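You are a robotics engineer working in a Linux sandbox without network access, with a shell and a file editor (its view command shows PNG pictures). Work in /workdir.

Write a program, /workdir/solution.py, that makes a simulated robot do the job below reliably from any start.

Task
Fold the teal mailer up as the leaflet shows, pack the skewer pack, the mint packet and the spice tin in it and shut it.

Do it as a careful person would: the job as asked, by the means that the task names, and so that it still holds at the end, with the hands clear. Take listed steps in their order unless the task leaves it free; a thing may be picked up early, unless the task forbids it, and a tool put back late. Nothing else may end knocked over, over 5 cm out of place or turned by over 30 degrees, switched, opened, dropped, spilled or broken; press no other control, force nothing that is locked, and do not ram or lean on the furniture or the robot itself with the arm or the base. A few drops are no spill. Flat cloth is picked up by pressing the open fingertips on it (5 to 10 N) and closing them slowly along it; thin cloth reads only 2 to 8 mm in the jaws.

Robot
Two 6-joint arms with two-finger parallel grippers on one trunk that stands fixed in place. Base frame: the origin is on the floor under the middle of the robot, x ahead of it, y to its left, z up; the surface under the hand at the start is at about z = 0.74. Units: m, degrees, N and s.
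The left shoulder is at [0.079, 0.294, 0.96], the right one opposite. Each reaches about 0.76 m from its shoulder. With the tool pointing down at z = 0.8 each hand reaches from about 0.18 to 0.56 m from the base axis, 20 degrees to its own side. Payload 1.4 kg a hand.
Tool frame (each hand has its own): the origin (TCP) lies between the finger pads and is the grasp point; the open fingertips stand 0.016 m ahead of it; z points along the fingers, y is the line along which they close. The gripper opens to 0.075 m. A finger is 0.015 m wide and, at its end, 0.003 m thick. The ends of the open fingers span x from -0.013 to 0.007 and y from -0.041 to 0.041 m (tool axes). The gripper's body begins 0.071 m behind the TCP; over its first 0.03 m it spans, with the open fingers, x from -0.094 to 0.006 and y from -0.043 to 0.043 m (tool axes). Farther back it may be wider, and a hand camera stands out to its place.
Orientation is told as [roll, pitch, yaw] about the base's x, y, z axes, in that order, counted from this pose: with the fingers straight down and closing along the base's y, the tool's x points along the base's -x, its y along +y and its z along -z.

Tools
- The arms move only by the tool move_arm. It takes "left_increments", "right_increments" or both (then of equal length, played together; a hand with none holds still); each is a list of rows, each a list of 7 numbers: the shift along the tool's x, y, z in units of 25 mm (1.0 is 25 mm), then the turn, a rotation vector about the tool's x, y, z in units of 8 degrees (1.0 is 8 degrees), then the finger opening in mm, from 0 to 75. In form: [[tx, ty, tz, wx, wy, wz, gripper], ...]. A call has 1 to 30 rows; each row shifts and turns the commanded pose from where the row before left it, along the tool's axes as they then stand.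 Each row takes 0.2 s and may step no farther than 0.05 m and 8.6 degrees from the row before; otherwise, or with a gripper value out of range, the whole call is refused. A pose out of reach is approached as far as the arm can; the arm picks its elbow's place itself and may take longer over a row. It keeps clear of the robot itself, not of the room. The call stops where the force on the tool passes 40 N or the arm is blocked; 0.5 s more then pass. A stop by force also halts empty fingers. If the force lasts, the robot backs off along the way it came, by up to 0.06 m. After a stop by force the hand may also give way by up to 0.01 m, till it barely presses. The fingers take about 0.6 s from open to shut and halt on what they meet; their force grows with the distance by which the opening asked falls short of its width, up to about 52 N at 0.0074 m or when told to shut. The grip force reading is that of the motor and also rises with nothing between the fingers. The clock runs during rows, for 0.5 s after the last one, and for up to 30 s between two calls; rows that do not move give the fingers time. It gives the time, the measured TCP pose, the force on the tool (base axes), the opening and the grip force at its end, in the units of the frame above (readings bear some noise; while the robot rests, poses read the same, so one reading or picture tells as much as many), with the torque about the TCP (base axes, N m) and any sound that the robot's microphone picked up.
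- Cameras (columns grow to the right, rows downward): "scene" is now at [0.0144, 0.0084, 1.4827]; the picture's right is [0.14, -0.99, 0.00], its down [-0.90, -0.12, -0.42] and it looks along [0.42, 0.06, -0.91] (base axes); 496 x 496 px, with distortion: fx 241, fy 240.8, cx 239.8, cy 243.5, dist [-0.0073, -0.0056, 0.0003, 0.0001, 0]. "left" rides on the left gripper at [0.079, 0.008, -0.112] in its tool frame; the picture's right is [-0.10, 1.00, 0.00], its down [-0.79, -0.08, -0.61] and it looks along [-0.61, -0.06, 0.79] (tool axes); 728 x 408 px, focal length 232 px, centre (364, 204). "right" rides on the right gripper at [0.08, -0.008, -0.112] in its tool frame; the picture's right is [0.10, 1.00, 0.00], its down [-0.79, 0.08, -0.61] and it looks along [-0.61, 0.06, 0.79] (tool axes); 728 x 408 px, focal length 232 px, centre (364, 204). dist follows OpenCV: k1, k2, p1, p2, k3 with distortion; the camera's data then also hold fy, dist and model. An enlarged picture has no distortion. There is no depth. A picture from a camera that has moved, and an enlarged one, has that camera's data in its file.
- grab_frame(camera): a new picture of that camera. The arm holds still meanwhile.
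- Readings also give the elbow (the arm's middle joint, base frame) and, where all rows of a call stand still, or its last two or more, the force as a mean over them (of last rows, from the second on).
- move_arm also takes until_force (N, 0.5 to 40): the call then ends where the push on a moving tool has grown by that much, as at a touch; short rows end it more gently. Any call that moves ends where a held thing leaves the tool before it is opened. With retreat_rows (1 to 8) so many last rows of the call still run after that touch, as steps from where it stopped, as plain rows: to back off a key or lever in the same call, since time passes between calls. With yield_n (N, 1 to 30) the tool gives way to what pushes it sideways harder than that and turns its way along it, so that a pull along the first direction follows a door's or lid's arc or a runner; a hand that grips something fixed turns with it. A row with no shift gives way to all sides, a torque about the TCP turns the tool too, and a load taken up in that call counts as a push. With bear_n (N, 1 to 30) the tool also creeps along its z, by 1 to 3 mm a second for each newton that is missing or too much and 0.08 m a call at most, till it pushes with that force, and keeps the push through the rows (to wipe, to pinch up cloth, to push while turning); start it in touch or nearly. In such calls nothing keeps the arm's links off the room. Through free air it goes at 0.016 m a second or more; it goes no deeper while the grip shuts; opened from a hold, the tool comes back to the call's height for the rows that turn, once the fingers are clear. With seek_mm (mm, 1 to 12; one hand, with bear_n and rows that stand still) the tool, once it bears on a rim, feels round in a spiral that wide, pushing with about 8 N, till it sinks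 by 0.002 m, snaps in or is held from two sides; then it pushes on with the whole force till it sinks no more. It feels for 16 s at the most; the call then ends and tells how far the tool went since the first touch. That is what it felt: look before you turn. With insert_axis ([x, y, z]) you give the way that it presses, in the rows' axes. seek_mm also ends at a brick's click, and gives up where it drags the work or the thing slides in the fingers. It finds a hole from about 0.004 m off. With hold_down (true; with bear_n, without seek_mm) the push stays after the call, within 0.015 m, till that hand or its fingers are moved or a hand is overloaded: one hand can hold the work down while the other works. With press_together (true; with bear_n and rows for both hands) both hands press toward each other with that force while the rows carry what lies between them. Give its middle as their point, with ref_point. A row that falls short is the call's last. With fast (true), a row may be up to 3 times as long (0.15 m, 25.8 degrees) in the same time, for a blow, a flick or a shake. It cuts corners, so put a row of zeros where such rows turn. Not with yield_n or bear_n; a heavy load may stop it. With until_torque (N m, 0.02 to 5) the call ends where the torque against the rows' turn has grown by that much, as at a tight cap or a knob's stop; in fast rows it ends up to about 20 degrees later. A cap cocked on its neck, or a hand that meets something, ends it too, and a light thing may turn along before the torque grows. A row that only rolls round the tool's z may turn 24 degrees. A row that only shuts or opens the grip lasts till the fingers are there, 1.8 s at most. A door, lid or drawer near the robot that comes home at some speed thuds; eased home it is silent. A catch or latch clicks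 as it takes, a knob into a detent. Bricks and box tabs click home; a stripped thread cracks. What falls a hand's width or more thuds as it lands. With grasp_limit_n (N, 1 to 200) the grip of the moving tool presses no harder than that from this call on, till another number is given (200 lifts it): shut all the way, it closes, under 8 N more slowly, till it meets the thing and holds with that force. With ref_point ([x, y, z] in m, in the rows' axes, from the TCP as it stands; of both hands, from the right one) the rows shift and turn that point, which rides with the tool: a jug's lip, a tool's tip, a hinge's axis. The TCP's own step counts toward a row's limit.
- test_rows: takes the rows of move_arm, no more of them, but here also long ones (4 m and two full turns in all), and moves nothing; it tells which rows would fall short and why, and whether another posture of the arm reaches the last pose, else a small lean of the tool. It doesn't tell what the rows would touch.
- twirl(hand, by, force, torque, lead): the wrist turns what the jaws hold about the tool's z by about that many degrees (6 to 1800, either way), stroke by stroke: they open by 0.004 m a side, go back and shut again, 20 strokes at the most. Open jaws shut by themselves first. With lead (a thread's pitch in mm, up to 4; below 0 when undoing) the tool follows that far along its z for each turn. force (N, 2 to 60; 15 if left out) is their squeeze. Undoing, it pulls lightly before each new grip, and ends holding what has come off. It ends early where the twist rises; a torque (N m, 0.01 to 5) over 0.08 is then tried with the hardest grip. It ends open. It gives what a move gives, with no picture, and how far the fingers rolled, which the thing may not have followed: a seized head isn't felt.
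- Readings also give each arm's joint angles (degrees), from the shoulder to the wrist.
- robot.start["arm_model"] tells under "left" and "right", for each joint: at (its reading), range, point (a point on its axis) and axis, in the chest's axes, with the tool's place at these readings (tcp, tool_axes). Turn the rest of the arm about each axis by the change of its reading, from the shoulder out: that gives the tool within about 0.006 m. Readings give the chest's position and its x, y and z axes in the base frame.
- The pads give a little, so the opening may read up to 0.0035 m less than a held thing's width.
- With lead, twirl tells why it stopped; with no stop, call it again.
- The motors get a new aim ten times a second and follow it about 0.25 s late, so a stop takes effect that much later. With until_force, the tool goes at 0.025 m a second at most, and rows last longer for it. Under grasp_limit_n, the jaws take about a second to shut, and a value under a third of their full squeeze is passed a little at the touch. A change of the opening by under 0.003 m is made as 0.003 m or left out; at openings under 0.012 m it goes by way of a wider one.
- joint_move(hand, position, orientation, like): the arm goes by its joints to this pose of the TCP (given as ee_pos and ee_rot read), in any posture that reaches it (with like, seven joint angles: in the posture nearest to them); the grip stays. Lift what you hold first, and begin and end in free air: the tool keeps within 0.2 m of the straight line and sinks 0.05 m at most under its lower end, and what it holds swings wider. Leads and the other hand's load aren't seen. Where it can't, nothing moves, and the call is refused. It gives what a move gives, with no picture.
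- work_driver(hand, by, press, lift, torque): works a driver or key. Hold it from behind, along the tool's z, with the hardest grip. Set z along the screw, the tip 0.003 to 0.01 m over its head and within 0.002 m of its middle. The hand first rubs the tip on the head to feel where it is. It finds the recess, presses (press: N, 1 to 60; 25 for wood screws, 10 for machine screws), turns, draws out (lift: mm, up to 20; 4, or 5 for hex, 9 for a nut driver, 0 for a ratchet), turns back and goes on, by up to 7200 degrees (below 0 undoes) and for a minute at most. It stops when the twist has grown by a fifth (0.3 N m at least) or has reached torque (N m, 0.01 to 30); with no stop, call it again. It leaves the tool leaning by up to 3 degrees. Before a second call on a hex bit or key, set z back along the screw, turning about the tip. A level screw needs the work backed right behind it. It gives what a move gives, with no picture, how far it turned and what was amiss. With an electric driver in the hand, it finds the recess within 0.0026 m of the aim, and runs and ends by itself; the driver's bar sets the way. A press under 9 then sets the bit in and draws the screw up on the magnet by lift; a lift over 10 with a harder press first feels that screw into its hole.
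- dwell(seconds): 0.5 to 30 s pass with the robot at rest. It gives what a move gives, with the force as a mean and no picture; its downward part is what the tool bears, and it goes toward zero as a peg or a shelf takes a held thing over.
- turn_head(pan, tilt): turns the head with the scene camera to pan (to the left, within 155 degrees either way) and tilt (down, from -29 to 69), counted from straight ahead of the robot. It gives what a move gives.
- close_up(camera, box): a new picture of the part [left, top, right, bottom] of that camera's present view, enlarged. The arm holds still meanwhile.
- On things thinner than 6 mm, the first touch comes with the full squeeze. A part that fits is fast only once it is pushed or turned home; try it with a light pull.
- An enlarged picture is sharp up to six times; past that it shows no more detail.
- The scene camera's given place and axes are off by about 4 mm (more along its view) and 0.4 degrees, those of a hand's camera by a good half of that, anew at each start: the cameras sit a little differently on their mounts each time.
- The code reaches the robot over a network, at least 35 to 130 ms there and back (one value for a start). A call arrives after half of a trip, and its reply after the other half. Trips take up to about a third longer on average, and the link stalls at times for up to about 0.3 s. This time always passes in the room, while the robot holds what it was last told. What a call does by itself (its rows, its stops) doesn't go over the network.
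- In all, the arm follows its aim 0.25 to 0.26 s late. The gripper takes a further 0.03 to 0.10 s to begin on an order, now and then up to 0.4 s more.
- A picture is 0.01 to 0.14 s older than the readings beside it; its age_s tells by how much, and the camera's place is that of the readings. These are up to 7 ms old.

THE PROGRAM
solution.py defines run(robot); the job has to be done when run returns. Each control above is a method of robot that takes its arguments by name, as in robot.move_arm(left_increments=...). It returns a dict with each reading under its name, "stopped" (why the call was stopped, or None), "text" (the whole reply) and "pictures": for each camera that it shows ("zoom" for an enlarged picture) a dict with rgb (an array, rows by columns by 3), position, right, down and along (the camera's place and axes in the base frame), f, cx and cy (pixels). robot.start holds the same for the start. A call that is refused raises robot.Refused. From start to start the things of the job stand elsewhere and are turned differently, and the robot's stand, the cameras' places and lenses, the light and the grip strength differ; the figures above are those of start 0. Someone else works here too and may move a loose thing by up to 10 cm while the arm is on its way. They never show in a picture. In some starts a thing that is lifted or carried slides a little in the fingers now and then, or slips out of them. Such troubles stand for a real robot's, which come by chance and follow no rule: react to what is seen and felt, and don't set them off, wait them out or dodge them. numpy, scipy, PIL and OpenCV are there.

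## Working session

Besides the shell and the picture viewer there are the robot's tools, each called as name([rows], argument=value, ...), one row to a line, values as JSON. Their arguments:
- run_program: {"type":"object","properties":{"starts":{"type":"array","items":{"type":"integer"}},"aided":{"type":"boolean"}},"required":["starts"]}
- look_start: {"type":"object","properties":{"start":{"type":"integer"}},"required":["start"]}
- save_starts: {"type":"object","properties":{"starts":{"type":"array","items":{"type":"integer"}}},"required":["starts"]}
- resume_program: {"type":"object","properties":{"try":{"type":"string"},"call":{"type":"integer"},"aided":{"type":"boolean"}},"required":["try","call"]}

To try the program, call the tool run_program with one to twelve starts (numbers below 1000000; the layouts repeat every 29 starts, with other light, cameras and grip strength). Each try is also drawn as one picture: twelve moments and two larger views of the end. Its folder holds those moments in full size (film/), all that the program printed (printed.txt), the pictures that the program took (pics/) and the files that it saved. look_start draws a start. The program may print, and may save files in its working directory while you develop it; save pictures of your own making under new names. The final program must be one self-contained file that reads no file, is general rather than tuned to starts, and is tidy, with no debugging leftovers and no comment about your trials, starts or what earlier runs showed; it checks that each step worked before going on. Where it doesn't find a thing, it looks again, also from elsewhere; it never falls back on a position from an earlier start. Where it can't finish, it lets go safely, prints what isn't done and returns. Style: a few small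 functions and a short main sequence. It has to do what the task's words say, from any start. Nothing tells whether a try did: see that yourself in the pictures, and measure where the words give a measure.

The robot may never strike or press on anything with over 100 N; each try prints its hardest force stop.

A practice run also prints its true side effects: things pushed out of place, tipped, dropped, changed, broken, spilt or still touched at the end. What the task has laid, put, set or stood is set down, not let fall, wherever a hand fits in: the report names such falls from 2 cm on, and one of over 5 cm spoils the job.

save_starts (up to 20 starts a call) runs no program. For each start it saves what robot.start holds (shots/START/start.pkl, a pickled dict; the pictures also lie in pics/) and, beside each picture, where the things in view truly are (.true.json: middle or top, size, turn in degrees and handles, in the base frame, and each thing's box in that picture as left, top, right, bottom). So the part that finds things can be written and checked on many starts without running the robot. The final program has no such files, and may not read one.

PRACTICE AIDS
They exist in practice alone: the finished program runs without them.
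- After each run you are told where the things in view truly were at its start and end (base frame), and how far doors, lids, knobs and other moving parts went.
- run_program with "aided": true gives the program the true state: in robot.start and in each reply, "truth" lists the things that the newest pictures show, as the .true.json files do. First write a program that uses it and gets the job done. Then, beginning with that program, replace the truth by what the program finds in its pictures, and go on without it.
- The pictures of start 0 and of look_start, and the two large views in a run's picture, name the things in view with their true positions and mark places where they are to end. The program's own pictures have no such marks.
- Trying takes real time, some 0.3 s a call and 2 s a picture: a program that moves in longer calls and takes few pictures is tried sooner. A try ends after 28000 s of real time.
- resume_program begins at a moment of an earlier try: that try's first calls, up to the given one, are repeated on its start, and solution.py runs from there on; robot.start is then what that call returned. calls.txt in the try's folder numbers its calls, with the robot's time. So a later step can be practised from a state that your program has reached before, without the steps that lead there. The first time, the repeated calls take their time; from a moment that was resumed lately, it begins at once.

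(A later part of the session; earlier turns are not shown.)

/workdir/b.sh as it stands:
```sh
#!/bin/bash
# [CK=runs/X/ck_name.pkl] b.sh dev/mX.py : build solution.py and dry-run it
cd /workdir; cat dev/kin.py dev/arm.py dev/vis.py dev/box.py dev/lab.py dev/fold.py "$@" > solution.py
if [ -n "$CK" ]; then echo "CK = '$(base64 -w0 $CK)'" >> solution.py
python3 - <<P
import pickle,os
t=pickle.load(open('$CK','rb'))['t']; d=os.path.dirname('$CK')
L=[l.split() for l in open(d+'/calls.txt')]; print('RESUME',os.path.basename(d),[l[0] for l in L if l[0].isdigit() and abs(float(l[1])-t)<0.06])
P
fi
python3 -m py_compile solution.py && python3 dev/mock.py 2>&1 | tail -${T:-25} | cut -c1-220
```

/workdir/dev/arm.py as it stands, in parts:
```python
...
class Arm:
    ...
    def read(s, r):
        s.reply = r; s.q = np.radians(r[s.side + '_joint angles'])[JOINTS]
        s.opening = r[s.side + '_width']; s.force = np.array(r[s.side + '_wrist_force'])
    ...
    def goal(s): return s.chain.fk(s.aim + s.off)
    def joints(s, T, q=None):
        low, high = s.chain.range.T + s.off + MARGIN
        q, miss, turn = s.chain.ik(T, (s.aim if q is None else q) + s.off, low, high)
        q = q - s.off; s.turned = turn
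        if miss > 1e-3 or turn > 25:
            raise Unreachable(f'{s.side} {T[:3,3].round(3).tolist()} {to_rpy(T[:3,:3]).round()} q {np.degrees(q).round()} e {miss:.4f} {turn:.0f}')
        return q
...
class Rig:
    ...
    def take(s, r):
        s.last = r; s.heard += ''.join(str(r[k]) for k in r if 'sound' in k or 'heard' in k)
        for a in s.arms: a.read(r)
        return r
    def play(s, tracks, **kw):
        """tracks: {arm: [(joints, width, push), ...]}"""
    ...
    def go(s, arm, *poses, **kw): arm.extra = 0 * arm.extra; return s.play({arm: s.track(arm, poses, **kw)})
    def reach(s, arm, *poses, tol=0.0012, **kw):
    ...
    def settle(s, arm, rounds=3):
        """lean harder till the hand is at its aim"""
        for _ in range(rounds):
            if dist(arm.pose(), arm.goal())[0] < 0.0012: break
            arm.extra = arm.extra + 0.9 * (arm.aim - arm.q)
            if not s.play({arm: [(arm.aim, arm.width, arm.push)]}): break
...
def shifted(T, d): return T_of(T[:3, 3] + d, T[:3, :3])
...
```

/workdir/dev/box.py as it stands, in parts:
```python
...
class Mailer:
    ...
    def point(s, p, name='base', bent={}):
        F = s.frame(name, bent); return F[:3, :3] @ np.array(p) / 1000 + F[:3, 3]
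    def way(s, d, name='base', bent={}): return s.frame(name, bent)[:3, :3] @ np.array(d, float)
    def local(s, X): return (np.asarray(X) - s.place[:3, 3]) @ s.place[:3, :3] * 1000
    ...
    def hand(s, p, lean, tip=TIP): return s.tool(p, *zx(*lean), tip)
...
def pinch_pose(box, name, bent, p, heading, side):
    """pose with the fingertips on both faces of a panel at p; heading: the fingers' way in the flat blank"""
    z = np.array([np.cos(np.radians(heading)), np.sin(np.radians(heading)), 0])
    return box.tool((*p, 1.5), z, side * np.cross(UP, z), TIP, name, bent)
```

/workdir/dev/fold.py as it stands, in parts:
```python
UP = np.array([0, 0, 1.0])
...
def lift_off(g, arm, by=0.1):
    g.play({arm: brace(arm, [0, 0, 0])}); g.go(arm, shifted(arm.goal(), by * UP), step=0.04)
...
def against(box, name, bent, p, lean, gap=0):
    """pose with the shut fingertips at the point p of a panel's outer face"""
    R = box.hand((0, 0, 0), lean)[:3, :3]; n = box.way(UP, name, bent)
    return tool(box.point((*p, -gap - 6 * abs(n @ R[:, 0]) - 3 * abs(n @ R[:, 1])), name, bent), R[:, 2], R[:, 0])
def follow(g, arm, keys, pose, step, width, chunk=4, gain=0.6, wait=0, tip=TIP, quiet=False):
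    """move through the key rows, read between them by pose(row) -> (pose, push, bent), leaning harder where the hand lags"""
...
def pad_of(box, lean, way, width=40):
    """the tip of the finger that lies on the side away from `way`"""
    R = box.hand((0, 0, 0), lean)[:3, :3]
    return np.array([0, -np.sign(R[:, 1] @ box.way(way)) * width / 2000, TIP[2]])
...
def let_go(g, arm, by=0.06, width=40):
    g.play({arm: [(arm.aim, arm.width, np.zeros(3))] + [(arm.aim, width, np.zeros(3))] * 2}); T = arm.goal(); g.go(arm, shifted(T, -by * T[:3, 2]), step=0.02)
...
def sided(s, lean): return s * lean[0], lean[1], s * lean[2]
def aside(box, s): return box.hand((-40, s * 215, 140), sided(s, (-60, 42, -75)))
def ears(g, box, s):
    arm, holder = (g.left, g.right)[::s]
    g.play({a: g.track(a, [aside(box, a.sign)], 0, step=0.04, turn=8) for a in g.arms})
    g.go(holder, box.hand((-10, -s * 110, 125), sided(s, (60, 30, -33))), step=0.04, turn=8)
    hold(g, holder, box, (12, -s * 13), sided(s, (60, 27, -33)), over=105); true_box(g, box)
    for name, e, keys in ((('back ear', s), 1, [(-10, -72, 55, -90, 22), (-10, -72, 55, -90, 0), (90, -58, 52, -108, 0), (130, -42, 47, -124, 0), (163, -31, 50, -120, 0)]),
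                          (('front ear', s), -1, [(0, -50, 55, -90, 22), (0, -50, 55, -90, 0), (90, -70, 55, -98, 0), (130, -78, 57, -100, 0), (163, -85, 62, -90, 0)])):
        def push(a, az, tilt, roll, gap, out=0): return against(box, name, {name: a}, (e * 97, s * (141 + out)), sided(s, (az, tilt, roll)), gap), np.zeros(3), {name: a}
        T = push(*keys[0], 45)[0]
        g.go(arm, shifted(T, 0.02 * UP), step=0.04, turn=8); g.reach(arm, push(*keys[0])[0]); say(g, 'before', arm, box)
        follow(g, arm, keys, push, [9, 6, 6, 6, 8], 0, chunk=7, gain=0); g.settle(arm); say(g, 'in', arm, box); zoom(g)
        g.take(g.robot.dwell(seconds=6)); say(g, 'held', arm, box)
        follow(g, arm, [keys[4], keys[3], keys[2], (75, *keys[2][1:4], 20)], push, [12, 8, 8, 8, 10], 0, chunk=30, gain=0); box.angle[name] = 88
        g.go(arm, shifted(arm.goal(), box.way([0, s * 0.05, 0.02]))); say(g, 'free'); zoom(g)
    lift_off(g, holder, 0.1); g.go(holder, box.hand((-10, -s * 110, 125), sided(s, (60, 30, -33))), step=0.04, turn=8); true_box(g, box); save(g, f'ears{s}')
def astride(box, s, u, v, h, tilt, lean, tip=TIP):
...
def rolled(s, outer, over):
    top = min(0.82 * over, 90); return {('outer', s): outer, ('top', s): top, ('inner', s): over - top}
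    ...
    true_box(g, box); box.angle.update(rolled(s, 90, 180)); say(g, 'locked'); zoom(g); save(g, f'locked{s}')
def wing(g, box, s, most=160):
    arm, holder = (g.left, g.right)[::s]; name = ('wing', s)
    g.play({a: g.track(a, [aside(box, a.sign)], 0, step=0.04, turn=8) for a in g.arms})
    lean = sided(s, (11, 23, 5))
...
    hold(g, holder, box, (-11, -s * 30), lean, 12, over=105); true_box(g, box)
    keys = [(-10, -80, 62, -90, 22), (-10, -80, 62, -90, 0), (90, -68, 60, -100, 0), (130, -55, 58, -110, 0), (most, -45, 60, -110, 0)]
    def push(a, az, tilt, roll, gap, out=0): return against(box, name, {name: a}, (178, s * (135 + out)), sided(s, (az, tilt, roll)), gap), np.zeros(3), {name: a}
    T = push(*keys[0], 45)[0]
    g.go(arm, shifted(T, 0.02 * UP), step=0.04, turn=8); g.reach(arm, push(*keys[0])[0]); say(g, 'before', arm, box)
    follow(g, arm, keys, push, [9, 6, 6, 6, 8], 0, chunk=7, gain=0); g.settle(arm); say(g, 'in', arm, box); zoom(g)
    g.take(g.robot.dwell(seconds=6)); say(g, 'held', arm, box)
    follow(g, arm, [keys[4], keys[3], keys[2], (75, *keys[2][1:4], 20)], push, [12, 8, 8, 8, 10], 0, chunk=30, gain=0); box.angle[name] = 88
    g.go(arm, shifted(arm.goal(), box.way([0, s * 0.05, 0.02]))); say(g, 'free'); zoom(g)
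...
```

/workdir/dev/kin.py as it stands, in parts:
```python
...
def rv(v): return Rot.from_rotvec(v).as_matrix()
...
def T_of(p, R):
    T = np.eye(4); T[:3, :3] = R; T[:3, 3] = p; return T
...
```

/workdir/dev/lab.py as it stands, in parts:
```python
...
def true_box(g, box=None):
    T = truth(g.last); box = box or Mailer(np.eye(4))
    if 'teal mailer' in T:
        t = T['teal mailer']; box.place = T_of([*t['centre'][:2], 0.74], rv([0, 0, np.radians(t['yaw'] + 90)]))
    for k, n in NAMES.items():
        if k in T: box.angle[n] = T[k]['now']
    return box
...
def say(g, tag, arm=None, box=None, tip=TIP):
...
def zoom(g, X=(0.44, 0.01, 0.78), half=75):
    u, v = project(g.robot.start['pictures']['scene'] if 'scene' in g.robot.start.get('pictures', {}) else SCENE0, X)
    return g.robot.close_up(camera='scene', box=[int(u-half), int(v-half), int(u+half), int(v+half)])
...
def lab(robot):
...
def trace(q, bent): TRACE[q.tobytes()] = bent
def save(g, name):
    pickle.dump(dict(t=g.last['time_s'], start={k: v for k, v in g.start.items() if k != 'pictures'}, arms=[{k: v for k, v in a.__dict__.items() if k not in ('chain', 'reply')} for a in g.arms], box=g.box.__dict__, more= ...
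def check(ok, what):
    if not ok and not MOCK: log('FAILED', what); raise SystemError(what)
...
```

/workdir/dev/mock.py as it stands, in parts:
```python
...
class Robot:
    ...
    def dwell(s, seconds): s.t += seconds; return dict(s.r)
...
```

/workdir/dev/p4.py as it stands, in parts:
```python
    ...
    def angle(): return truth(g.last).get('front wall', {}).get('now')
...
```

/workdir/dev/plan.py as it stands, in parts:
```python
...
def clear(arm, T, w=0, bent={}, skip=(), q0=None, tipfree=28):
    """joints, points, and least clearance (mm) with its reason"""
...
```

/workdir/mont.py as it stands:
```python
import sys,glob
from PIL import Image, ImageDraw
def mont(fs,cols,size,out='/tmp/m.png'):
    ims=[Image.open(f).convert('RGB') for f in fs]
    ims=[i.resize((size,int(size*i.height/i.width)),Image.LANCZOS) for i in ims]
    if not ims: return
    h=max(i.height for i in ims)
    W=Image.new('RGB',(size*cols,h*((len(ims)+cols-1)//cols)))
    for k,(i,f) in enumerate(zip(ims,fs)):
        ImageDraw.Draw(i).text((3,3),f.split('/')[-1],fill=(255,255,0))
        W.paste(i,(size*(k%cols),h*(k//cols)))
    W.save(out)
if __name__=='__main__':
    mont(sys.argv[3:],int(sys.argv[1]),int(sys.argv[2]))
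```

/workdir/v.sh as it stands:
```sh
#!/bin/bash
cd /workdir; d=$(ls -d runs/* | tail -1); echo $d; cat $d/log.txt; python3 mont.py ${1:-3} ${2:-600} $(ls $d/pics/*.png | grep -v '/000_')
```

```bash
cd /workdir
python3 - <<'E'
s=open('dev/fold.py').read()
s=s.replace("""    keys = [(-10, -80, 62, -90, 22), (-10, -80, 62, -90, 0), (90, -68, 60, -100, 0), (130, -55, 58, -110, 0), (most, -45, 60, -110, 0)]
    def push(a, az, tilt, roll, gap, out=0): return against(box, name, {name: a}, (178, s * (135 + out)), sided(s, (az, tilt, roll)), gap), np.zeros(3), {name: a}
    T = push(*keys[0], 45)[0]""","""    keys = [(-10, -80, 62, -90, 22, 0), (-10, -80, 62, -90, 0, 0), (15, -77, 61, -92, 0, 4), (90, -68, 60, -100, 0, 4), (130, -55, 58, -110, 0, 3), (most, -45, 60, -110, 0, 2)]
    def push(a, az, tilt, roll, gap, force, out=0): return against(box, name, {name: a}, (178, s * (135 + out)), sided(s, (az, tilt, roll)), gap), force * box.way(UP, name, {name: a}), {name: a}
    T = push(*keys[0], 45)[0]""")
s=s.replace("""    follow(g, arm, keys, push, [9, 6, 6, 6, 8], 0, chunk=7, gain=0); g.settle(arm); say(g, 'in', arm, box); zoom(g)
    g.take(g.robot.dwell(seconds=6)); say(g, 'held', arm, box)
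    follow(g, arm, [keys[4], keys[3], keys[2], (75, *keys[2][1:4], 20)], push, [12, 8, 8, 8, 10], 0, chunk=30, gain=0); box.angle[name] = 88
    g.go(arm, shifted(arm.goal(), box.way([0, s * 0.05, 0.02]))); say(g, 'free'); zoom(g)
    lift_off(g, holder, 0.1); g.go(holder, box.hand((-70""","""    follow(g, arm, keys, push, [7, 6, 6, 6, 8, 2], 0, chunk=5, gain=0); g.settle(arm); say(g, 'in', arm, box); zoom(g)
    g.take(g.robot.dwell(seconds=6)); say(g, 'held', arm, box)
    follow(g, arm, [keys[5], (*keys[4][:5], 0), (*keys[3][:5], 0), (75, *keys[3][1:4], 20, 0)], push, [12, 8, 8, 8, 10, 2], 0, chunk=30, gain=0); box.angle[name] = 88
    g.go(arm, shifted(arm.goal(), box.way([0, s * 0.05, 0.02]))); say(g, 'free'); zoom(g)
    lift_off(g, holder, 0.1); g.go(holder, box.hand((-70""")
open('dev/fold.py','w').write(s)
E
cat > dev/m1.py <<'E'
def run(robot):
    g, L, R, box = lab(robot)
    wing(g, box, -1)
E
CK=runs/058_start0/ck_wing1.pkl ./b.sh dev/m1.py
```

```text
RESUME 058_start0 ['378']
mock ok 39 s
```

resume_program(try="058_start0", call=378, aided=true)

```text
start 0: the program ran to its end; ended at 585 s after 33 calls; force stops 0; side effects: none; picture: runs/059_start0/film.png
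truly, at the start (base frame, m): teal mailer middle [0.424, 0.016, 0.741], turned -90.0 degrees; skewer pack middle [0.3, -0.295, 0.748], turned -112.0 degrees; teal mailer inside top [0.428, 0.016, 0.743], turned -90.0 degrees; mint packet middle [0.284, 0.262, 0.748], turned -157.0 degrees; spice tin middle [0.228, 0.411, 0.748], turned -64.0 degrees; teal mailer left front ear middle [0.329, 0.144, 0.741], turned to -0.0 degrees (shut 90.0, open 0.0); teal mailer front wall middle [0.327, 0.017, 0.741], turned to 0.0 degrees (shut 90.0, open 0.0); teal mailer right front ear middle [0.327, -0.111, 0.741], turned to -0.0 degrees (shut 90.0, open 0.0); teal mailer left wall top middle [0.425, 0.194, 0.741], turned to 0.0 degrees (shut 90.0, open 0.0); teal mailer left inner wall middle [0.425, 0.232, 0.741], turned to 0.0 degrees (shut 90.0, open 0.0); teal mailer left outer wall middle [0.425, 0.155, 0.741], turned to 0.0 degrees (shut 90.0, open 0.0); teal mailer right outer wall middle [0.423, -0.123, 0.741], turned to 0.0 degrees (shut 90.0, open 0.0); teal mailer right wall top middle [0.423, -0.162, 0.741], turned to 0.0 degrees (shut 90.0, open 0.0); teal mailer left back ear middle [0.52, 0.143, 0.741], turned to 0.0 degrees (shut 90.0, open 0.0); teal mailer right inner wall middle [0.422, -0.2, 0.741], turned to 0.0 degrees (shut 90.0, open 0.0); teal mailer right back ear middle [0.519, -0.112, 0.741], turned to 0.0 degrees (shut 90.0, open 0.0)
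truly, at the end (base frame, m): teal mailer middle [0.436, -0.001, 0.741], turned -87.0 degrees; skewer pack middle [0.289, -0.294, 0.748], turned -104.0 degrees; teal mailer inside top [0.44, -0.001, 0.743], turned -87.0 degrees; mint packet middle [0.284, 0.262, 0.748], turned -157.0 degrees; spice tin middle [0.228, 0.411, 0.748], turned -64.0 degrees; teal mailer right lid wing middle [0.48, -0.089, 0.874], turned to 94.8 degrees (shut 90.0, open 0.0); teal mailer left wall top middle [0.431, 0.099, 0.813], turned to 84.7 degrees (shut 90.0, open 0.0); teal mailer left lid wing middle [0.47, 0.091, 0.874], turned to 93.7 degrees (shut 90.0, open 0.0); teal mailer right wall top middle [0.442, -0.102, 0.813], turned to 89.6 degrees (shut 90.0, open 0.0); teal mailer front wall middle [0.375, -0.005, 0.777], turned to 89.5 degrees (shut 90.0, open 0.0); teal mailer left front ear middle [0.397, 0.097, 0.776], turned to 89.5 degrees (shut 90.0, open 0.0); teal mailer right outer wall middle [0.442, -0.105, 0.777], turned to 89.6 degrees (shut 90.0, open 0.0); teal mailer right back ear middle [0.476, -0.099, 0.776], turned to 89.5 degrees (shut 90.0, open 0.0); teal mailer left inner wall middle [0.431, 0.095, 0.778], turned to 94.7 degrees (shut 90.0, open 0.0); teal mailer right inner wall middle [0.442, -0.098, 0.778], turned to 89.8 degrees (shut 90.0, open 0.0); teal mailer left outer wall middle [0.431, 0.102, 0.777], turned to 89.6 degrees (shut 90.0, open 0.0)
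truly, parts that move: teal mailer left front ear turns from 90 (shut) to 0 (open) degrees: -0 at the start, -0 to 89.5 on the way, 89.5 at the end; teal mailer front wall turns from 90 (shut) to 0 (open) degrees: 0 at the start, 0 to 89.5 on the way, 89.5 at the end; teal mailer right front ear turns from 90 (shut) to 0 (open) degrees: -0 at the start, -0 to 89.5 on the way, 89.5 at the end; teal mailer left wall top turns from 90 (shut) to 0 (open) degrees: 0 at the start, 0 to 85 on the way, 84.7 at the end; teal mailer left inner wall turns from 90 (shut) to 0 (open) degrees: 0 at the start, 0 to 94.7 on the way, 94.7 at the end; teal mailer left outer wall turns from 90 (shut) to 0 (open) degrees: 0 at the start, 0 to 89.6 on the way, 89.6 at the end; teal mailer right outer wall turns from 90 (shut) to 0 (open) degrees: 0 at the start, 0 to 89.6 on the way, 89.6 at the end; teal mailer right wall top turns from 90 (shut) to 0 (open) degrees: 0 at the start, 0 to 89.8 on the way, 89.6 at the end
```

```bash
cd /workdir && ./v.sh 2 600
```

```text
runs/059_start0
553 hold front=89 back=89 lO=90 lT=85 lI=94 lW=94 rFE=90 rBE=90 rO=90 rT=90 rI=90 x=436 yaw=3 | p-12,30,8 e-1,0,3 r0,0,0 F0,0,18 
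559 before  | p103,-129,117 e1,0,1 r0,0,0 F-7,1,3 
561 go back=90 rW=5 | p67,-133,118 e-4,2,0 r0,1,0 F12,-2,-2 
562 go front=90 back=91 lI=95 rW=23 | p42,-128,124 e-4,4,5 r1,1,1 F11,-3,-2 
564 go rW=53 | p28,-112,126 e2,1,6 r1,-1,0 F10,-4,-3 
565 go rW=103 | p21,-86,124 e0,0,4 r0,-1,1 F7,-3,-3 
567 go back=89 lid=-3 rW=137 | p37,-65,123 e5,-2,3 r0,-1,0 F0,-3,4 
568 go back=88 lid=-4 rW=159 | p48,-56,115 e2,-4,-3 r0,0,0 F0,-3,4 
571 in back=87 rW=160 | p47,-53,115 e1,-1,-3 r0,0,-1 F3,0,-2 
578 held back=88 | p46,-52,116 e1,0,-3 r0,0,-1 F2,-1,-2 
580 go back=89 rW=95 | p30,-130,117 e0,-1,-3 r0,0,0 F-8,3,2 
581 free  |  
```

```bash
cd /workdir
cat > dev/p7.py <<'E'
exec(open('/workdir/dev/plan.py').read())
box.angle.update({'front':89,'back':89,('front ear',-1):90,('back ear',-1):90,('front ear',1):90,('back ear',1):90,('wing',1):12})
box.angle.update(rolled(-1,90,180)); box.angle.update(rolled(1,90,180))
for arm,s in ((L,1),(R,-1)):
 for sd in (1,-1):
  for hd in (90,105,120,135):
    out=[];q=None
    for t in (0,40,80,110,130):
        c=clear(arm,pinch_pose(box,'tuck',{'tuck':t},(292,s*62),-s*hd,sd),0,{'tuck':t},('tuck',),q0=q); q=c[0] if c[0] is not None else q
        out.append(f'{c[2][0]:.0f} {c[2][1]}' + (f' {np.degrees(c[0][3:]).round()}' if c[0] is not None and t in (0,130) else ''))
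    print(s,sd,hd,' | '.join(out))
E
python3 dev/p7.py
```

```text
1 1 90 -3 lW body [ 22.   5. 115.] | -5 lW body | -5 lW body | -3 lW body | -4 lW body [-65.   7.  51.]
1 1 105 -1 lW body [ 27.  16. 115.] | -4 lW body | -1 lW body | -3 lW body | -5 lW body [-85.  20.  61.]
1 1 120 23 lW body [ 50.  31. 105.] | 12 lW finger | 5 lW body | -2 lW body | -32 leaned [-85.  31.  59.]
1 1 135 30 leaned [ 63.  46. 105.] | 30 leaned | 18 lW finger | -26 leaned | -100 reach
1 -1 90 28 lW cam [-51.   7.   1.] | 30 leaned | 21 lW body | -1 lW body | -100 reach
1 -1 105 30 leaned [ 34.  18. -56.] | 30 leaned | 30 leaned | 4 leaned | -100 reach
1 -1 120 30 leaned [ 56.  32. -64.] | 30 leaned | 30 leaned | -25 leaned | -100 reach
1 -1 135 30 leaned [ 71.  47. -65.] | 30 leaned | 30 leaned | -47 leaned | -100 reach
-1 1 90 26 rW cam [-51.   7.   1.] | 30 leaned | 30 leaned | 12 rW body | -100 reach
-1 1 105 30 leaned [ 34.  18. -56.] | 30 leaned | 30 leaned | 4 leaned | -100 reach
-1 1 120 30 leaned [ 56.  32. -64.] | 30 leaned | 30 leaned | -25 leaned | -100 reach
-1 1 135 30 leaned [ 71.  47. -65.] | 30 leaned | 30 leaned | -47 leaned | -100 reach
-1 -1 90 -2 rW body [ 22.   5. 115.] | -3 rW body | -3 rW body | -5 rW body | -3 rW body [-65.   7.  51.]
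-1 -1 105 -3 rW body [ 28.  16. 115.] | -2 rW body | -2 rW body | -4 rW body | -4 rW body [-85.  20.  61.]
-1 -1 120 21 rW finger [ 50.  31. 105.] | 17 rW finger | 6 rW finger | 0 leaned | -32 leaned [-85.  31.  59.]
-1 -1 135 30 leaned [ 64.  46. 104.] | 30 leaned | 29 rW finger | -26 leaned | -100 reach
```

```bash
cd /workdir && cat >> dev/fold.py <<'E'
def tuck(g, box):
    R = g.right
    def grip(t, down=0, v=-62): return pinch_pose(box, 'tuck', {'tuck': t, 'lid': -t / 20}, (292, v), 105, 1), -down * UP, {'tuck': t}
    T = grip(0)[0]
    g.go(R, shifted(T, -0.1 * T[:3, 2] + 0.02 * UP), width=40, step=0.04, turn=8); g.reach(R, shifted(T, -0.04 * T[:3, 2]), T, step=0.015); say(g, 'around', R, box)
    g.play({R: [(R.aim, 0, 0 * UP)] * 4}); say(g, 'pinch', R, box); check(R.opening > 0.001, 'no tuck')
    follow(g, R, [(0, 0), (15, 5), (112, 6)], grip, [5, 2], 0, chunk=6, gain=0); zoom(g)
    g.take(g.robot.dwell(seconds=6)); say(g, 'held', R, box)
    follow(g, R, [(112, 6), (64, 1)], grip, 6, 0, chunk=30, gain=0)
    let_go(g, R, 0.08, 30); box.angle.update(tuck=62); true_box(g, box); say(g, 'free'); zoom(g); save(g, 'tuck')
def shut_pose(box, lid, t, tilt, width, r=35):
    lean = (0, tilt, -90); bent = {'lid': lid, 'tuck': t}
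    return box.hand(box.local(box.point((252 + r, 0, 0), 'tuck', bent)), lean, pad_of(box, lean, (1, 0, 0), width)), bent
def shut(g, box):
    R = g.right; t0 = box.angle['tuck']
    keys = np.array([(0, t0, 25, 60, 0), (2, t0 + 10, 25, 60, 4), (10, 105, 25, 50, 5), (25, 118, 22, 34, 4), (45, 118, 24, 34, 3), (58, 118, 28, 36, 2), (70, 114, 35, 39, 2)], float)
    T = shut_pose(box, *keys[0, :4])[0]
    g.go(R, shifted(T, [0, -0.1, 0.05]), shifted(T, 0.03 * UP), width=60, step=0.04, turn=8); g.reach(R, shifted(T, 0.008 * UP)); say(g, 'over', R, box, pad_of(box, (0, 25, -90), (1, 0, 0), 60))
    for a, b in zip(keys, keys[1:]):
        track = []; q = R.aim
        for k in np.linspace(a, b, 7)[1:]:
            T, bent = shut_pose(box, *k[:4]); q = R.joints(T, q); trace(q, bent); track.append((q, k[3], -k[4] * UP))
        g.play({R: track}); say(g, f'shut {b}', R, box, pad_of(box, (0, b[2], -90), (1, 0, 0), b[3])); zoom(g)
    save(g, 'tucked')
    for lid, width, force in ((74, 48, 2), (80, 60, 3), (88, 66, 4), (90, 66, 8), (90, 66, 14)):
        lean = (0, 30, -90); pad = pad_of(box, lean, (-1, 0, 0), width)
        g.go(R, box.hand(box.local(box.point((226, 0, 0), 'lid', {'lid': lid})), lean, pad), width=width, push=-force * UP, step=0.004); say(g, f'lid {lid}', R, box, pad)
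    g.take(g.robot.dwell(seconds=10)); lift_off(g, R, 0.06); say(g, 'off'); g.take(g.robot.dwell(seconds=10)); say(g, 'later'); zoom(g); save(g, 'shut')
E
sed -i 's/def wing(g, box, s, most=160)/def wing(g, box, s, most=151)/' dev/fold.py
cat > dev/m1.py <<'E'
def run(robot):
    g, L, R, box = lab(robot); box.angle.update(rolled(-1, 90, 180))
    tuck(g, box); wing(g, box, 1); wing(g, box, -1); g.go(R, aside(box, -1)); g.go(L, aside(box, 1)); save(g, 'ready'); shut(g, box)
E
CK=runs/057_start0/ck_locked-1.pkl ./b.sh dev/m1.py
```

```text
RESUME 057_start0 ['349']
tuck:490<run:516 leaned 6 right[ -3.  44.  52.  85.  14. -92.]
follow:334<tuck:492 leaned 3 right[  11.   45.  130.  -85.   21. -105.]
hold:296<wing:476 hit tuck 0 left body 
hold:297<wing:476 hit tuck 0 right l3 
hold:298<wing:476 hit tuck 0 right l3 
wing:480<run:516 hit tuck 0 right l3 
wing:481<run:516 hit tuck 0 right l3 [-10]
wing:483<run:516 hit tuck 0 right l3 [140]
wing:484<run:516 hit tuck 0 right l3 
lift_off:301<wing:485 hit tuck 0 left body 
wing:485<run:516 hit tuck 2 left body 
mock ok 153 s
```

```bash
cd /workdir && python3 - <<'E'
s=open('dev/fold.py').read()
a=s.index("    lean = sided(s, (11, 23, 5))"); b=s.index("    keys = [(-10, -80, 62, -90, 22, 0)")
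s=s[:a]+"""    grip = lambda r: pinch_pose(box, 'front', {}, (-61.5 - r, -s * (40 + 0.6 * (r - 50))), s * 42, -s)
    g.go(holder, grip(115), width=30, step=0.04, turn=8); g.reach(holder, grip(85), grip(50), step=0.015)
    g.play({holder: [(holder.aim, 0, 0 * UP)] * 4 + [(holder.aim, 0, -5 * UP)]}); say(g, 'hold', holder, box); true_box(g, box)
"""+s[b:]
s=s.replace("""    lift_off(g, holder, 0.1); g.go(holder, box.hand((-70, -s * 60, 130), lean), step=0.04, turn=8); true_box(g, box); save(g, f'wing{s}')""",
"""    let_go(g, holder, 0.08, 24); true_box(g, box); save(g, f'wing{s}')""")
s=s.replace("g.go(R, shifted(T, -0.1 * T[:3, 2] + 0.02 * UP), width=40","g.go(R, shifted(T, -0.075 * T[:3, 2]), width=40")
open('dev/fold.py','w').write(s)
E
CK=runs/057_start0/ck_locked-1.pkl ./b.sh dev/m1.py
```

```text
RESUME 057_start0 ['349']
follow:334<tuck:492 leaned 3 right[  11.   45.  130.  -85.   21. -105.]
mock ok 155 s
```

resume_program(try="057_start0", call=349, aided=true)

```text
start 0: the program crashed; ended at 623 s after 73 calls; force stops 0; side effects: none; picture: runs/060_start0/film.png
truly, at the start (base frame, m): teal mailer middle [0.424, 0.016, 0.741], turned -90.0 degrees; skewer pack middle [0.3, -0.295, 0.748], turned -112.0 degrees; teal mailer inside top [0.428, 0.016, 0.743], turned -90.0 degrees; mint packet middle [0.284, 0.262, 0.748], turned -157.0 degrees; spice tin middle [0.228, 0.411, 0.748], turned -64.0 degrees; teal mailer left front ear middle [0.329, 0.144, 0.741], turned to -0.0 degrees (shut 90.0, open 0.0); teal mailer front wall middle [0.327, 0.017, 0.741], turned to 0.0 degrees (shut 90.0, open 0.0); teal mailer right front ear middle [0.327, -0.111, 0.741], turned to -0.0 degrees (shut 90.0, open 0.0); teal mailer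 left wall top middle [0.425, 0.194, 0.741], turned to 0.0 degrees (shut 90.0, open 0.0); teal mailer left inner wall middle [0.425, 0.232, 0.741], turned to 0.0 degrees (shut 90.0, open 0.0); teal mailer left outer wall middle [0.425, 0.155, 0.741], turned to 0.0 degrees (shut 90.0, open 0.0); teal mailer right outer wall middle [0.423, -0.123, 0.741], turned to 0.0 degrees (shut 90.0, open 0.0); teal mailer right wall top middle [0.423, -0.162, 0.741], turned to 0.0 degrees (shut 90.0, open 0.0); teal mailer left back ear middle [0.52, 0.143, 0.741], turned to 0.0 degrees (shut 90.0, open 0.0); teal mailer right inner wall middle [0.422, -0.2, 0.741], turned to 0.0 degrees (shut 90.0, open 0.0); teal mailer right back ear middle [0.519, -0.112, 0.741], turned to 0.0 degrees (shut 90.0, open 0.0)
truly, at the end (base frame, m): teal mailer middle [0.444, -0.015, 0.741], turned -90.0 degrees; skewer pack middle [0.289, -0.294, 0.748], turned -104.0 degrees; teal mailer inside top [0.448, -0.015, 0.743], turned -90.0 degrees; mint packet middle [0.284, 0.262, 0.748], turned -157.0 degrees; spice tin middle [0.228, 0.411, 0.748], turned -64.0 degrees; teal mailer right lid wing middle [0.486, -0.129, 0.872], turned to 34.2 degrees (shut 90.0, open 0.0); teal mailer left lid wing middle [0.476, 0.079, 0.872], turned to 86.4 degrees (shut 90.0, open 0.0); teal mailer right wall top middle [0.443, -0.115, 0.813], turned to 89.4 degrees (shut 90.0, open 0.0); teal mailer left wall top middle [0.444, 0.086, 0.813], turned to 84.2 degrees (shut 90.0, open 0.0); teal mailer right front ear middle [0.409, -0.115, 0.776], turned to 89.6 degrees (shut 90.0, open 0.0); teal mailer right outer wall middle [0.443, -0.118, 0.777], turned to 89.6 degrees (shut 90.0, open 0.0); teal mailer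 left outer wall middle [0.444, 0.089, 0.777], turned to 89.6 degrees (shut 90.0, open 0.0); teal mailer right inner wall middle [0.443, -0.111, 0.778], turned to 90.0 degrees (shut 90.0, open 0.0); teal mailer left inner wall middle [0.444, 0.082, 0.778], turned to 95.2 degrees (shut 90.0, open 0.0); teal mailer right back ear middle [0.476, -0.115, 0.775], turned to 89.6 degrees (shut 90.0, open 0.0); teal mailer tuck flap middle [0.47, -0.015, 0.945], turned to 63.2 degrees (shut 90.0, open 0.0)
truly, parts that move: teal mailer left front ear turns from 90 (shut) to 0 (open) degrees: -0 at the start, -0 to 89.6 on the way, 89.6 at the end; teal mailer front wall turns from 90 (shut) to 0 (open) degrees: 0 at the start, 0 to 91.1 on the way, 90.3 at the end; teal mailer right front ear turns from 90 (shut) to 0 (open) degrees: -0 at the start, -0 to 89.6 on the way, 89.6 at the end; teal mailer left wall top turns from 90 (shut) to 0 (open) degrees: 0 at the start, 0 to 85 on the way, 84.2 at the end; teal mailer left inner wall turns from 90 (shut) to 0 (open) degrees: 0 at the start, 0 to 95.2 on the way, 95.2 at the end; teal mailer left outer wall turns from 90 (shut) to 0 (open) degrees: 0 at the start, 0 to 89.7 on the way, 89.6 at the end; teal mailer right outer wall turns from 90 (shut) to 0 (open) degrees: 0 at the start, 0 to 89.6 on the way, 89.6 at the end; teal mailer right wall top turns from 90 (shut) to 0 (open) degrees: 0 at the start, 0 to 89.8 on the way, 89.4 at the end
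Traceback (most recent call last):
  File "solution.py", line 516, in run
    tuck(g, box); wing(g, box, 1); wing(g, box, -1); g.go(R, aside(box, -1)); g.go(L, aside(box, 1)); save(g, 'ready'); shut(g, box)
                                                                                                                        ~~~~^^^^^^^^
  File "solution.py", line 503, in shut
    g.go(R, shifted(T, [0, -0.1, 0.05]), shifted(T, 0.03 * UP), width=60, step=0.04, turn=8); g.reach(R, shifted(T, 0.008 * UP)); say(g, 'over', R, box, pad_of(box, (0, 25, -90), (1, 0, 0), 60))
    ~~~~^^^^^^^^^^^^^^^^^^^^^^^^^^^^^^^^^^^^^^^^^^^^^^^^^^^^^^^^^^^^^^^^^^^^^^^^^^^^^^^^^^^^
  File "solution.py", line 139, in go
    def go(s, arm, *poses, **kw): arm.extra = 0 * arm.extra; return s.play({arm: s.track(arm, poses, **kw)})
                                                                                 ~~~~~~~^^^^^^^^^^^^^^^^^^
  File "solution.py", line 136, in track
    q = arm.joints(T, q); out.append((q, width, np.array(push, float)))
  File "solution.py", line 80, in joints
    raise Unreachable(f'{s.side} {T[:3,3].round(3).tolist()} {to_rpy(T[:3,:3]).round()} q {np.degrees(q).round()} e {miss:.4f} {turn:.0f}')
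<run_path>.Unreachable: right [0.499, -0.015, 1.007] [-25.   0.  90.] q [ 41.  62.   9.  85. 105. -54.] e 0.0046 3
```

```bash
cd /workdir && ./v.sh 5 330 | cut -c1-130
```

```text
runs/060_start0
509 around lO=90 lT=85 lI=94 lW=12 rBE=90 rO=90 rT=90 rI=90 x=436 yaw=3 | p71,-62,232 e0,0,0 r0,0,0 F-7,2,-1 
510 pinch  | p69,-62,232 e-2,0,0 r0,0,0 F-10,3,0 w2.0 
512 go lid=5 tuck=15 tilt=3 | p48,-65,228 e-10,-3,-1 r0,4,0 F6,-1,6 w2.0 
514 go lid=6 tuck=48 y=-2 yaw=4 tilt=7 | p40,-64,217 e-5,-2,-1 r0,2,0 F5,-2,5 w2.2 
516 go tuck=82 rFE=90 tilt=10 | p39,-64,198 e0,-2,-3 r0,0,1 F1,-2,7 w2.2 
517 go back=89 tuck=110 x=438 tilt=11 | p46,-64,182 e3,-2,1 r0,0,0 F-4,1,9 w2.4 
524 held lid=5 tilt=10 | p44,-64,182 e2,-2,0 r0,-1,0 F-4,-1,9 w2.6 
527 go lid=0 tuck=64 lFE=90 x=436 y=1 tilt=6 | p42,-63,213 e0,-1,0 r0,0,0 F-1,2,0 w2.0 
529 free tuck=59 x=439 y=-13 yaw=2 tilt=0 |  
545 hold front=89 lI=95 x=449 tilt=2 | p-60,-39,51 e3,1,0 r0,-1,0 F1,-2,8 w2.6 
549 before  | p100,129,117 e0,0,0 r0,0,0 F0,-2,-4 
550 go  | p62,134,116 e-7,-1,-1 r0,2,0 F11,1,-4 
552 go front=90 back=90 lW=32 | p37,128,120 e-7,-3,2 r-1,2,-1 F10,3,-3 
554 go front=91 lid=5 lW=51 tilt=4 | p25,112,125 e1,-1,6 r-1,-1,-1 F10,4,-3 
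555 go front=89 lid=0 lT=84 lW=104 | p20,85,122 e0,-1,3 r0,-1,-1 F6,2,-4 
557 go front=88 lid=-2 tuck=60 lW=138 tilt=1 | p36,64,127 e6,1,8 r0,-1,0 F3,2,2 
559 go front=87 lW=147 x=451 y=-15 | p41,58,119 e2,3,0 r0,0,0 F0,3,4 
561 in lW=148 | p41,56,120 e3,1,1 r0,0,1 F-2,2,4 
568 held lW=147 | p40,55,119 e1,0,0 r0,0,1 F-1,2,4 
570 go front=88 lW=87 | p31,130,119 e3,2,0 r1,0,1 F-7,-1,2 
571 free back=89 |  
586 hold front=89 | p-67,42,49 e-4,2,-2 r1,1,0 F1,2,8 w2.6 
592 before  | p99,-129,116 e-1,0,-1 r0,0,0 F-4,1,1 
593 go front=90 rW=5 | p64,-133,119 e-5,3,1 r0,2,0 F11,-3,-2 
595 go front=91 rT=89 rW=21 x=449 | p40,-128,122 e-5,3,3 r1,1,1 F12,-5,-3 
597 go rW=41 | p29,-111,127 e4,2,8 r1,-1,1 F10,-4,-3 
598 go lid=11 rW=30 tilt=3 | p42,-94,133 e21,-8,14 r-1,-5,-2 F11,-5,-3 
600 go lid=7 rW=49 x=452 y=-10 | p56,-83,133 e26,-21,14 r-1,-4,-4 F9,-7,-1 
601 go front=89 lid=5 rW=60 x=454 y=-8 yaw=4 tilt=0 | p66,-81,129 e26,-26,11 r-1,-3,-6 F2,-8,5 
604 in front=90 lid=11 rW=62 y=-2 yaw=6 | p60,-69,127 e20,-13,8 r-1,-3,-5 F5,-15,5 
610 held  | p60,-68,127 e20,-13,8 r-1,-3,-5 F5,-15,4 
613 go front=91 lW=86 rW=34 x=443 y=-15 yaw=0 | p28,-128,119 e0,0,0 r0,0,0 F-9,4,2 
614 free front=90 back=91 lid=2 |  
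```

```bash
cd /workdir
python3 - <<'E'
s=open('dev/fold.py').read()
a=s.index("def wing(g"); b=s.index("def shut_pose")
s=s[:a]+'''def wing(g, box, s, most=153):
    arm = (g.left, g.right)[::s][0]; name = ('wing', s)
    keys = [(-10, -80, 62, -90, 22, 0), (-10, -80, 62, -90, 0, 0), (15, -77, 61, -92, 0, 3), (90, -68, 60, -100, 0, 4), (130, -55, 58, -110, 0, 3), (most, -45, 60, -110, 0, 2)]
    def push(a, az, tilt, roll, gap, force, out=0):
        return against(box, name, {name: a}, (188, s * (139 + out)), sided(s, (az, tilt, roll)), gap), force * box.way(UP, name, {name: a - 25}), {name: a}
    T = push(*keys[0], 45)[0]
    g.go(arm, shifted(T, 0.02 * UP), step=0.04, turn=8, width=0); g.reach(arm, push(*keys[0])[0]); say(g, 'before', arm, box)
    follow(g, arm, keys, push, [7, 6, 6, 6, 8, 2], 0, chunk=4, gain=0); g.settle(arm); say(g, 'in', arm, box); zoom(g)
    g.take(g.robot.dwell(seconds=6)); say(g, 'held', arm, box)
    follow(g, arm, [keys[5], (*keys[4][:5], 0), (*keys[3][:5], 0), (75, *keys[3][1:4], 20, 0)], push, [12, 8, 8, 8, 10, 2], 0, chunk=30, gain=0); box.angle[name] = 88
    g.go(arm, shifted(arm.goal(), box.way([0, s * 0.07, 0.02]))); say(g, 'free')
def tuck_grip(box, s, t, lid=None, down=0):
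    bent = {'tuck': t} if lid is None else {'tuck': t, 'lid': lid}
    return pinch_pose(box, 'tuck', bent, (294, s * 62), -s * 105, -s), -down * UP, bent
def take_tuck(g, box, s):
    arm = (g.left, g.right)[::s][0]; T = tuck_grip(box, s, box.angle['tuck'])[0]
    g.go(arm, shifted(T, -0.075 * T[:3, 2]), width=36, step=0.04, turn=8); g.reach(arm, shifted(T, -0.04 * T[:3, 2]), T, step=0.015); say(g, 'around', arm, box)
    g.play({arm: [(arm.aim, 0, 0 * UP)] * 4}); say(g, 'pinch', arm, box); check(arm.opening > 0.001, 'no tuck')
def tuck(g, box):
    L, R = g.left, g.right; grip = lambda *k: tuck_grip(box, -1, *k)
    take_tuck(g, box, -1)
    follow(g, R, [(0, box.angle['lid'], 0), (15, 4, 6), (108, 5, 6)], grip, [5, 2, 2], 0, chunk=6, gain=0); zoom(g)
    g.take(g.robot.dwell(seconds=6)); say(g, 'held', R, box)
    follow(g, R, [(108, 5, 6), (60, 1, 6)], grip, 6, 0, chunk=30, gain=0); true_box(g, box); save(g, 'tuck')
    wing(g, box, 1); let_go(g, R, 0.08, 36); true_box(g, box); say(g, 'let go'); save(g, 'wing1')
    take_tuck(g, box, 1); g.go(L, L.goal(), push=-6 * UP); true_box(g, box); wing(g, box, -1); let_go(g, L, 0.08, 36); true_box(g, box); say(g, 'let go'); save(g, 'wing-1')
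'''+s[b:]
s=s.replace("keys = np.array([(0, t0, 25, 60, 0), (2, t0 + 10, 25, 60, 4), (10, 105, 25, 50, 5), (25, 118, 22, 34, 4)","keys = np.array([(0, t0, 50, 40, 0), (3, t0 + 10, 48, 40, 4), (12, 105, 36, 40, 5), (28, 118, 26, 34, 4)")
s=s.replace("g.go(R, shifted(T, [0, -0.1, 0.05]), shifted(T, 0.03 * UP), width=60,","g.go(R, shifted(T, [-0.03, -0.15, 0.03]), shifted(T, [-0.02, 0, 0.03]), width=40,").replace("pad_of(box, (0, 25, -90), (1, 0, 0), 60))","pad_of(box, (0, 50, -90), (1, 0, 0), 40))")
open('dev/fold.py','w').write(s)
E
cat > dev/m1.py <<'E'
def run(robot):
    g, L, R, box = lab(robot); box.angle.update(rolled(-1, 90, 180)); box.angle.update(front=89, back=89, lid=-1)
    tuck(g, box); g.go(L, aside(box, 1)); save(g, 'ready'); shut(g, box)
E
CK=runs/057_start0/ck_locked-1.pkl ./b.sh dev/m1.py
```

```text
RESUME 057_start0 ['349']
follow:334<tuck:492 leaned 6 right[  11.   43.  137.  -85.   20. -111.]
Traceback (most recent call last):
  File "/workdir/dev/mock.py", line 84, in <module>
    try: run(r)
         ~~~^^^
  File "/workdir/solution.py", line 517, in run
    tuck(g, box); g.go(L, aside(box, 1)); save(g, 'ready'); shut(g, box)
    ~~~~^^^^^^^^
  File "/workdir/solution.py", line 492, in tuck
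    follow(g, R, [(0, box.angle['lid'], 0), (15, 4, 6), (108, 5, 6)], grip, [5, 2, 2], 0, chunk=6, gain=0); zoom(g)
    ~~~~~~^^^^^^^^^^^^^^^^^^^^^^^^^^^^^^^^^^^^^^^^^^^^^^^^^^^^^^^^^^^^^^^^^^^^^^^^^^^^^^^^^^^^^^^^^^^^^^^^
  File "/workdir/solution.py", line 334, in follow
    T, push, bent = pose(*(a + (b - a) * i / n)); q = arm.joints(T, q); trace(q, bent); track.append((q, width, push))
                                                      ~~~~~~~~~~^^^^^^
  File "/workdir/dev/mock.py", line 42, in joints
    q = _joints(a, T, q); f = sys._getframe(1)
  File "/workdir/solution.py", line 80, in joints
    raise Unreachable(f'{s.side} {T[:3,3].round(3).tolist()} {to_rpy(T[:3,:3]).round()} q {np.degrees(q).round()} e {miss:.4f} {turn:.0f}')
<run_path>.Unreachable: right [0.452, -0.078, 0.914] [-96.  21. 167.] q [  11.   44.  135.  -85.   19. -115.] e 0.0014 7
```

```bash
cd /workdir && cat > dev/p7.py <<'E'
exec(open('/workdir/dev/plan.py').read())
box.angle.update({'front':89,'back':89,('front ear',-1):90,('back ear',-1):90,('front ear',1):90,('back ear',1):90,('wing',1):12})
box.angle.update(rolled(-1,90,180)); box.angle.update(rolled(1,90,180))
arm,s=R,-1
for x,y,yaw in ((0.44,0,0),(0.38,0,0),(0.42,0,-20),(0.42,0,20),(0.42,0.06,0)):
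 box.place=T_of([x,y,0.74],rv([0,0,np.radians(yaw)]))
 for sd in (1,-1):
  out=[]
  for hd in (80,90,100,110,120,135):
    q=None; good=[]
    for t in range(0,170,5):
        c=clear(arm,pinch_pose(box,'tuck',{'tuck':t},(294,s*62),-s*hd,sd),0,{'tuck':t},('tuck',),q0=q); q=c[0] if c[0] is not None else q
        if c[2][0]>5: good.append(t)
        elif good: break
    out.append(f'{hd}: {good[:1]+good[-1:]} {c[2][1]}')
  print(x,y,yaw,sd,' | '.join(out))
E
python3 dev/p7.py
```

```text
0.44 0 0 1 80: [0, 5] leaned | 90: [0, 115] reach | 100: [0, 115] reach | 110: [0, 105] leaned | 120: [0, 95] leaned | 135: [0, 95] leaned
0.44 0 0 -1 80: [] rW body | 90: [] rW body | 100: [] rW body | 110: [] leaned | 120: [0, 100] rW body | 135: [0, 100] leaned
0.38 0 0 1 80: [55, 110] reach | 90: [0, 110] reach | 100: [0, 110] reach | 110: [0, 95] leaned | 120: [0, 90] leaned | 135: [0, 90] leaned
0.38 0 0 -1 80: [] rW body | 90: [] rW body | 100: [] rW body | 110: [] leaned | 120: [0, 100] leaned | 135: [0, 90] leaned
0.42 0 -20 1 80: [0, 100] rW body | 90: [0, 110] reach | 100: [0, 95] leaned | 110: [0, 90] leaned | 120: [0, 90] leaned | 135: [0, 85] trunk l2
0.42 0 -20 -1 80: [] rW body | 90: [] rW body | 100: [] rW body | 110: [40, 40] rW finger | 120: [40, 95] leaned | 135: [40, 90] leaned
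0.42 0 20 1 80: [] reach | 90: [] reach | 100: [10, 20] leaned | 110: [5, 110] leaned | 120: [5, 100] leaned | 135: [5, 95] leaned
0.42 0 20 -1 80: [] leaned | 90: [] leaned | 100: [] leaned | 110: [5, 5] rW body | 120: [5, 100] rW body | 135: [5, 105] leaned
0.42 0.06 0 1 80: [0, 100] rW body | 90: [0, 115] reach | 100: [0, 115] reach | 110: [0, 105] leaned | 120: [0, 95] leaned | 135: [0, 95] leaned
0.42 0.06 0 -1 80: [] rW body | 90: [] rW body | 100: [] rW body | 110: [0, 20] rW body | 120: [0, 100] rW body | 135: [0, 100] leaned
```

```bash
cd /workdir && sed -i 's/(294, s \* 62), -s \* 105, -s)/(294, s * 62), -s * 102, -s)/; s/(15, 4, 6), (108, 5, 6)\]/(15, 4, 6), (104, 3, 6)]/; s/\[(108, 5, 6), (60, 1, 6)\]/[(104, 3, 6), (58, 1, 6)]/' dev/fold.py && CK=runs/057_start0/ck_locked-1.pkl ./b.sh dev/m1.py
```

```text
RESUME 057_start0 ['349']
follow:334<tuck:492 leaned 4 right[  10.   44.  134.  -85.   17. -109.]
mock ok 142 s
```

resume_program(try="057_start0", call=349, aided=true)

```text
start 0: the program ran to its end; ended at 659 s after 90 calls; force stops 0; side effects: kit box flap is still touched; picture: runs/061_start0/film.png
truly, at the start (base frame, m): teal mailer middle [0.424, 0.016, 0.741], turned -90.0 degrees; skewer pack middle [0.3, -0.295, 0.748], turned -112.0 degrees; teal mailer inside top [0.428, 0.016, 0.743], turned -90.0 degrees; mint packet middle [0.284, 0.262, 0.748], turned -157.0 degrees; spice tin middle [0.228, 0.411, 0.748], turned -64.0 degrees; teal mailer left front ear middle [0.329, 0.144, 0.741], turned to -0.0 degrees (shut 90.0, open 0.0); teal mailer front wall middle [0.327, 0.017, 0.741], turned to 0.0 degrees (shut 90.0, open 0.0); teal mailer right front ear middle [0.327, -0.111, 0.741], turned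 to -0.0 degrees (shut 90.0, open 0.0); teal mailer left wall top middle [0.425, 0.194, 0.741], turned to 0.0 degrees (shut 90.0, open 0.0); teal mailer left inner wall middle [0.425, 0.232, 0.741], turned to 0.0 degrees (shut 90.0, open 0.0); teal mailer left outer wall middle [0.425, 0.155, 0.741], turned to 0.0 degrees (shut 90.0, open 0.0); teal mailer right outer wall middle [0.423, -0.123, 0.741], turned to 0.0 degrees (shut 90.0, open 0.0); teal mailer right wall top middle [0.423, -0.162, 0.741], turned to 0.0 degrees (shut 90.0, open 0.0); teal mailer left back ear middle [0.52, 0.143, 0.741], turned to 0.0 degrees (shut 90.0, open 0.0); teal mailer right inner wall middle [0.422, -0.2, 0.741], turned to 0.0 degrees (shut 90.0, open 0.0); teal mailer right back ear middle [0.519, -0.112, 0.741], turned to 0.0 degrees (shut 90.0, open 0.0)
truly, at the end (base frame, m): teal mailer middle [0.459, -0.003, 0.741], turned -86.0 degrees; skewer pack middle [0.289, -0.294, 0.748], turned -104.0 degrees; teal mailer inside top [0.463, -0.003, 0.743], turned -86.0 degrees; mint packet middle [0.284, 0.262, 0.748], turned -157.0 degrees; spice tin middle [0.228, 0.411, 0.748], turned -64.0 degrees; teal mailer tuck flap middle [0.39, -0.007, 0.864], turned to 58.0 degrees (shut 90.0, open 0.0); teal mailer lid middle [0.469, -0.002, 0.845], turned to 56.2 degrees (shut 90.0, open 0.0); teal mailer front wall middle [0.398, -0.007, 0.777], turned to 90.8 degrees (shut 90.0, open 0.0); teal mailer left lid wing middle [0.449, 0.088, 0.823], turned to 92.0 degrees (shut 90.0, open 0.0); teal mailer right lid wing middle [0.46, -0.093, 0.823], turned to 94.7 degrees (shut 90.0, open 0.0); teal mailer left wall top middle [0.453, 0.097, 0.813], turned to 84.8 degrees (shut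 90.0, open 0.0); teal mailer right wall top middle [0.465, -0.103, 0.813], turned to 89.7 degrees (shut 90.0, open 0.0); teal mailer right front ear middle [0.432, -0.105, 0.775], turned to 89.6 degrees (shut 90.0, open 0.0); teal mailer left inner wall middle [0.453, 0.093, 0.778], turned to 94.6 degrees (shut 90.0, open 0.0); teal mailer left outer wall middle [0.452, 0.1, 0.777], turned to 89.6 degrees (shut 90.0, open 0.0); teal mailer right inner wall middle [0.465, -0.099, 0.778], turned to 89.7 degrees (shut 90.0, open 0.0)
truly, parts that move: teal mailer left front ear turns from 90 (shut) to 0 (open) degrees: -0 at the start, -0 to 89.5 on the way, 89.5 at the end; teal mailer front wall turns from 90 (shut) to 0 (open) degrees: 0 at the start, 0 to 91.1 on the way, 90.8 at the end; teal mailer right front ear turns from 90 (shut) to 0 (open) degrees: -0 at the start, -0 to 89.6 on the way, 89.6 at the end; teal mailer left wall top turns from 90 (shut) to 0 (open) degrees: 0 at the start, 0 to 85 on the way, 84.8 at the end; teal mailer left inner wall turns from 90 (shut) to 0 (open) degrees: 0 at the start, 0 to 94.6 on the way, 94.6 at the end; teal mailer left outer wall turns from 90 (shut) to 0 (open) degrees: 0 at the start, 0 to 89.7 on the way, 89.6 at the end; teal mailer right outer wall turns from 90 (shut) to 0 (open) degrees: 0 at the start, 0 to 89.6 on the way, 89.6 at the end; teal mailer right wall top turns from 90 (shut) to 0 (open) degrees: 0 at the start, 0 to 89.8 on the way, 89.7 at the end
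```

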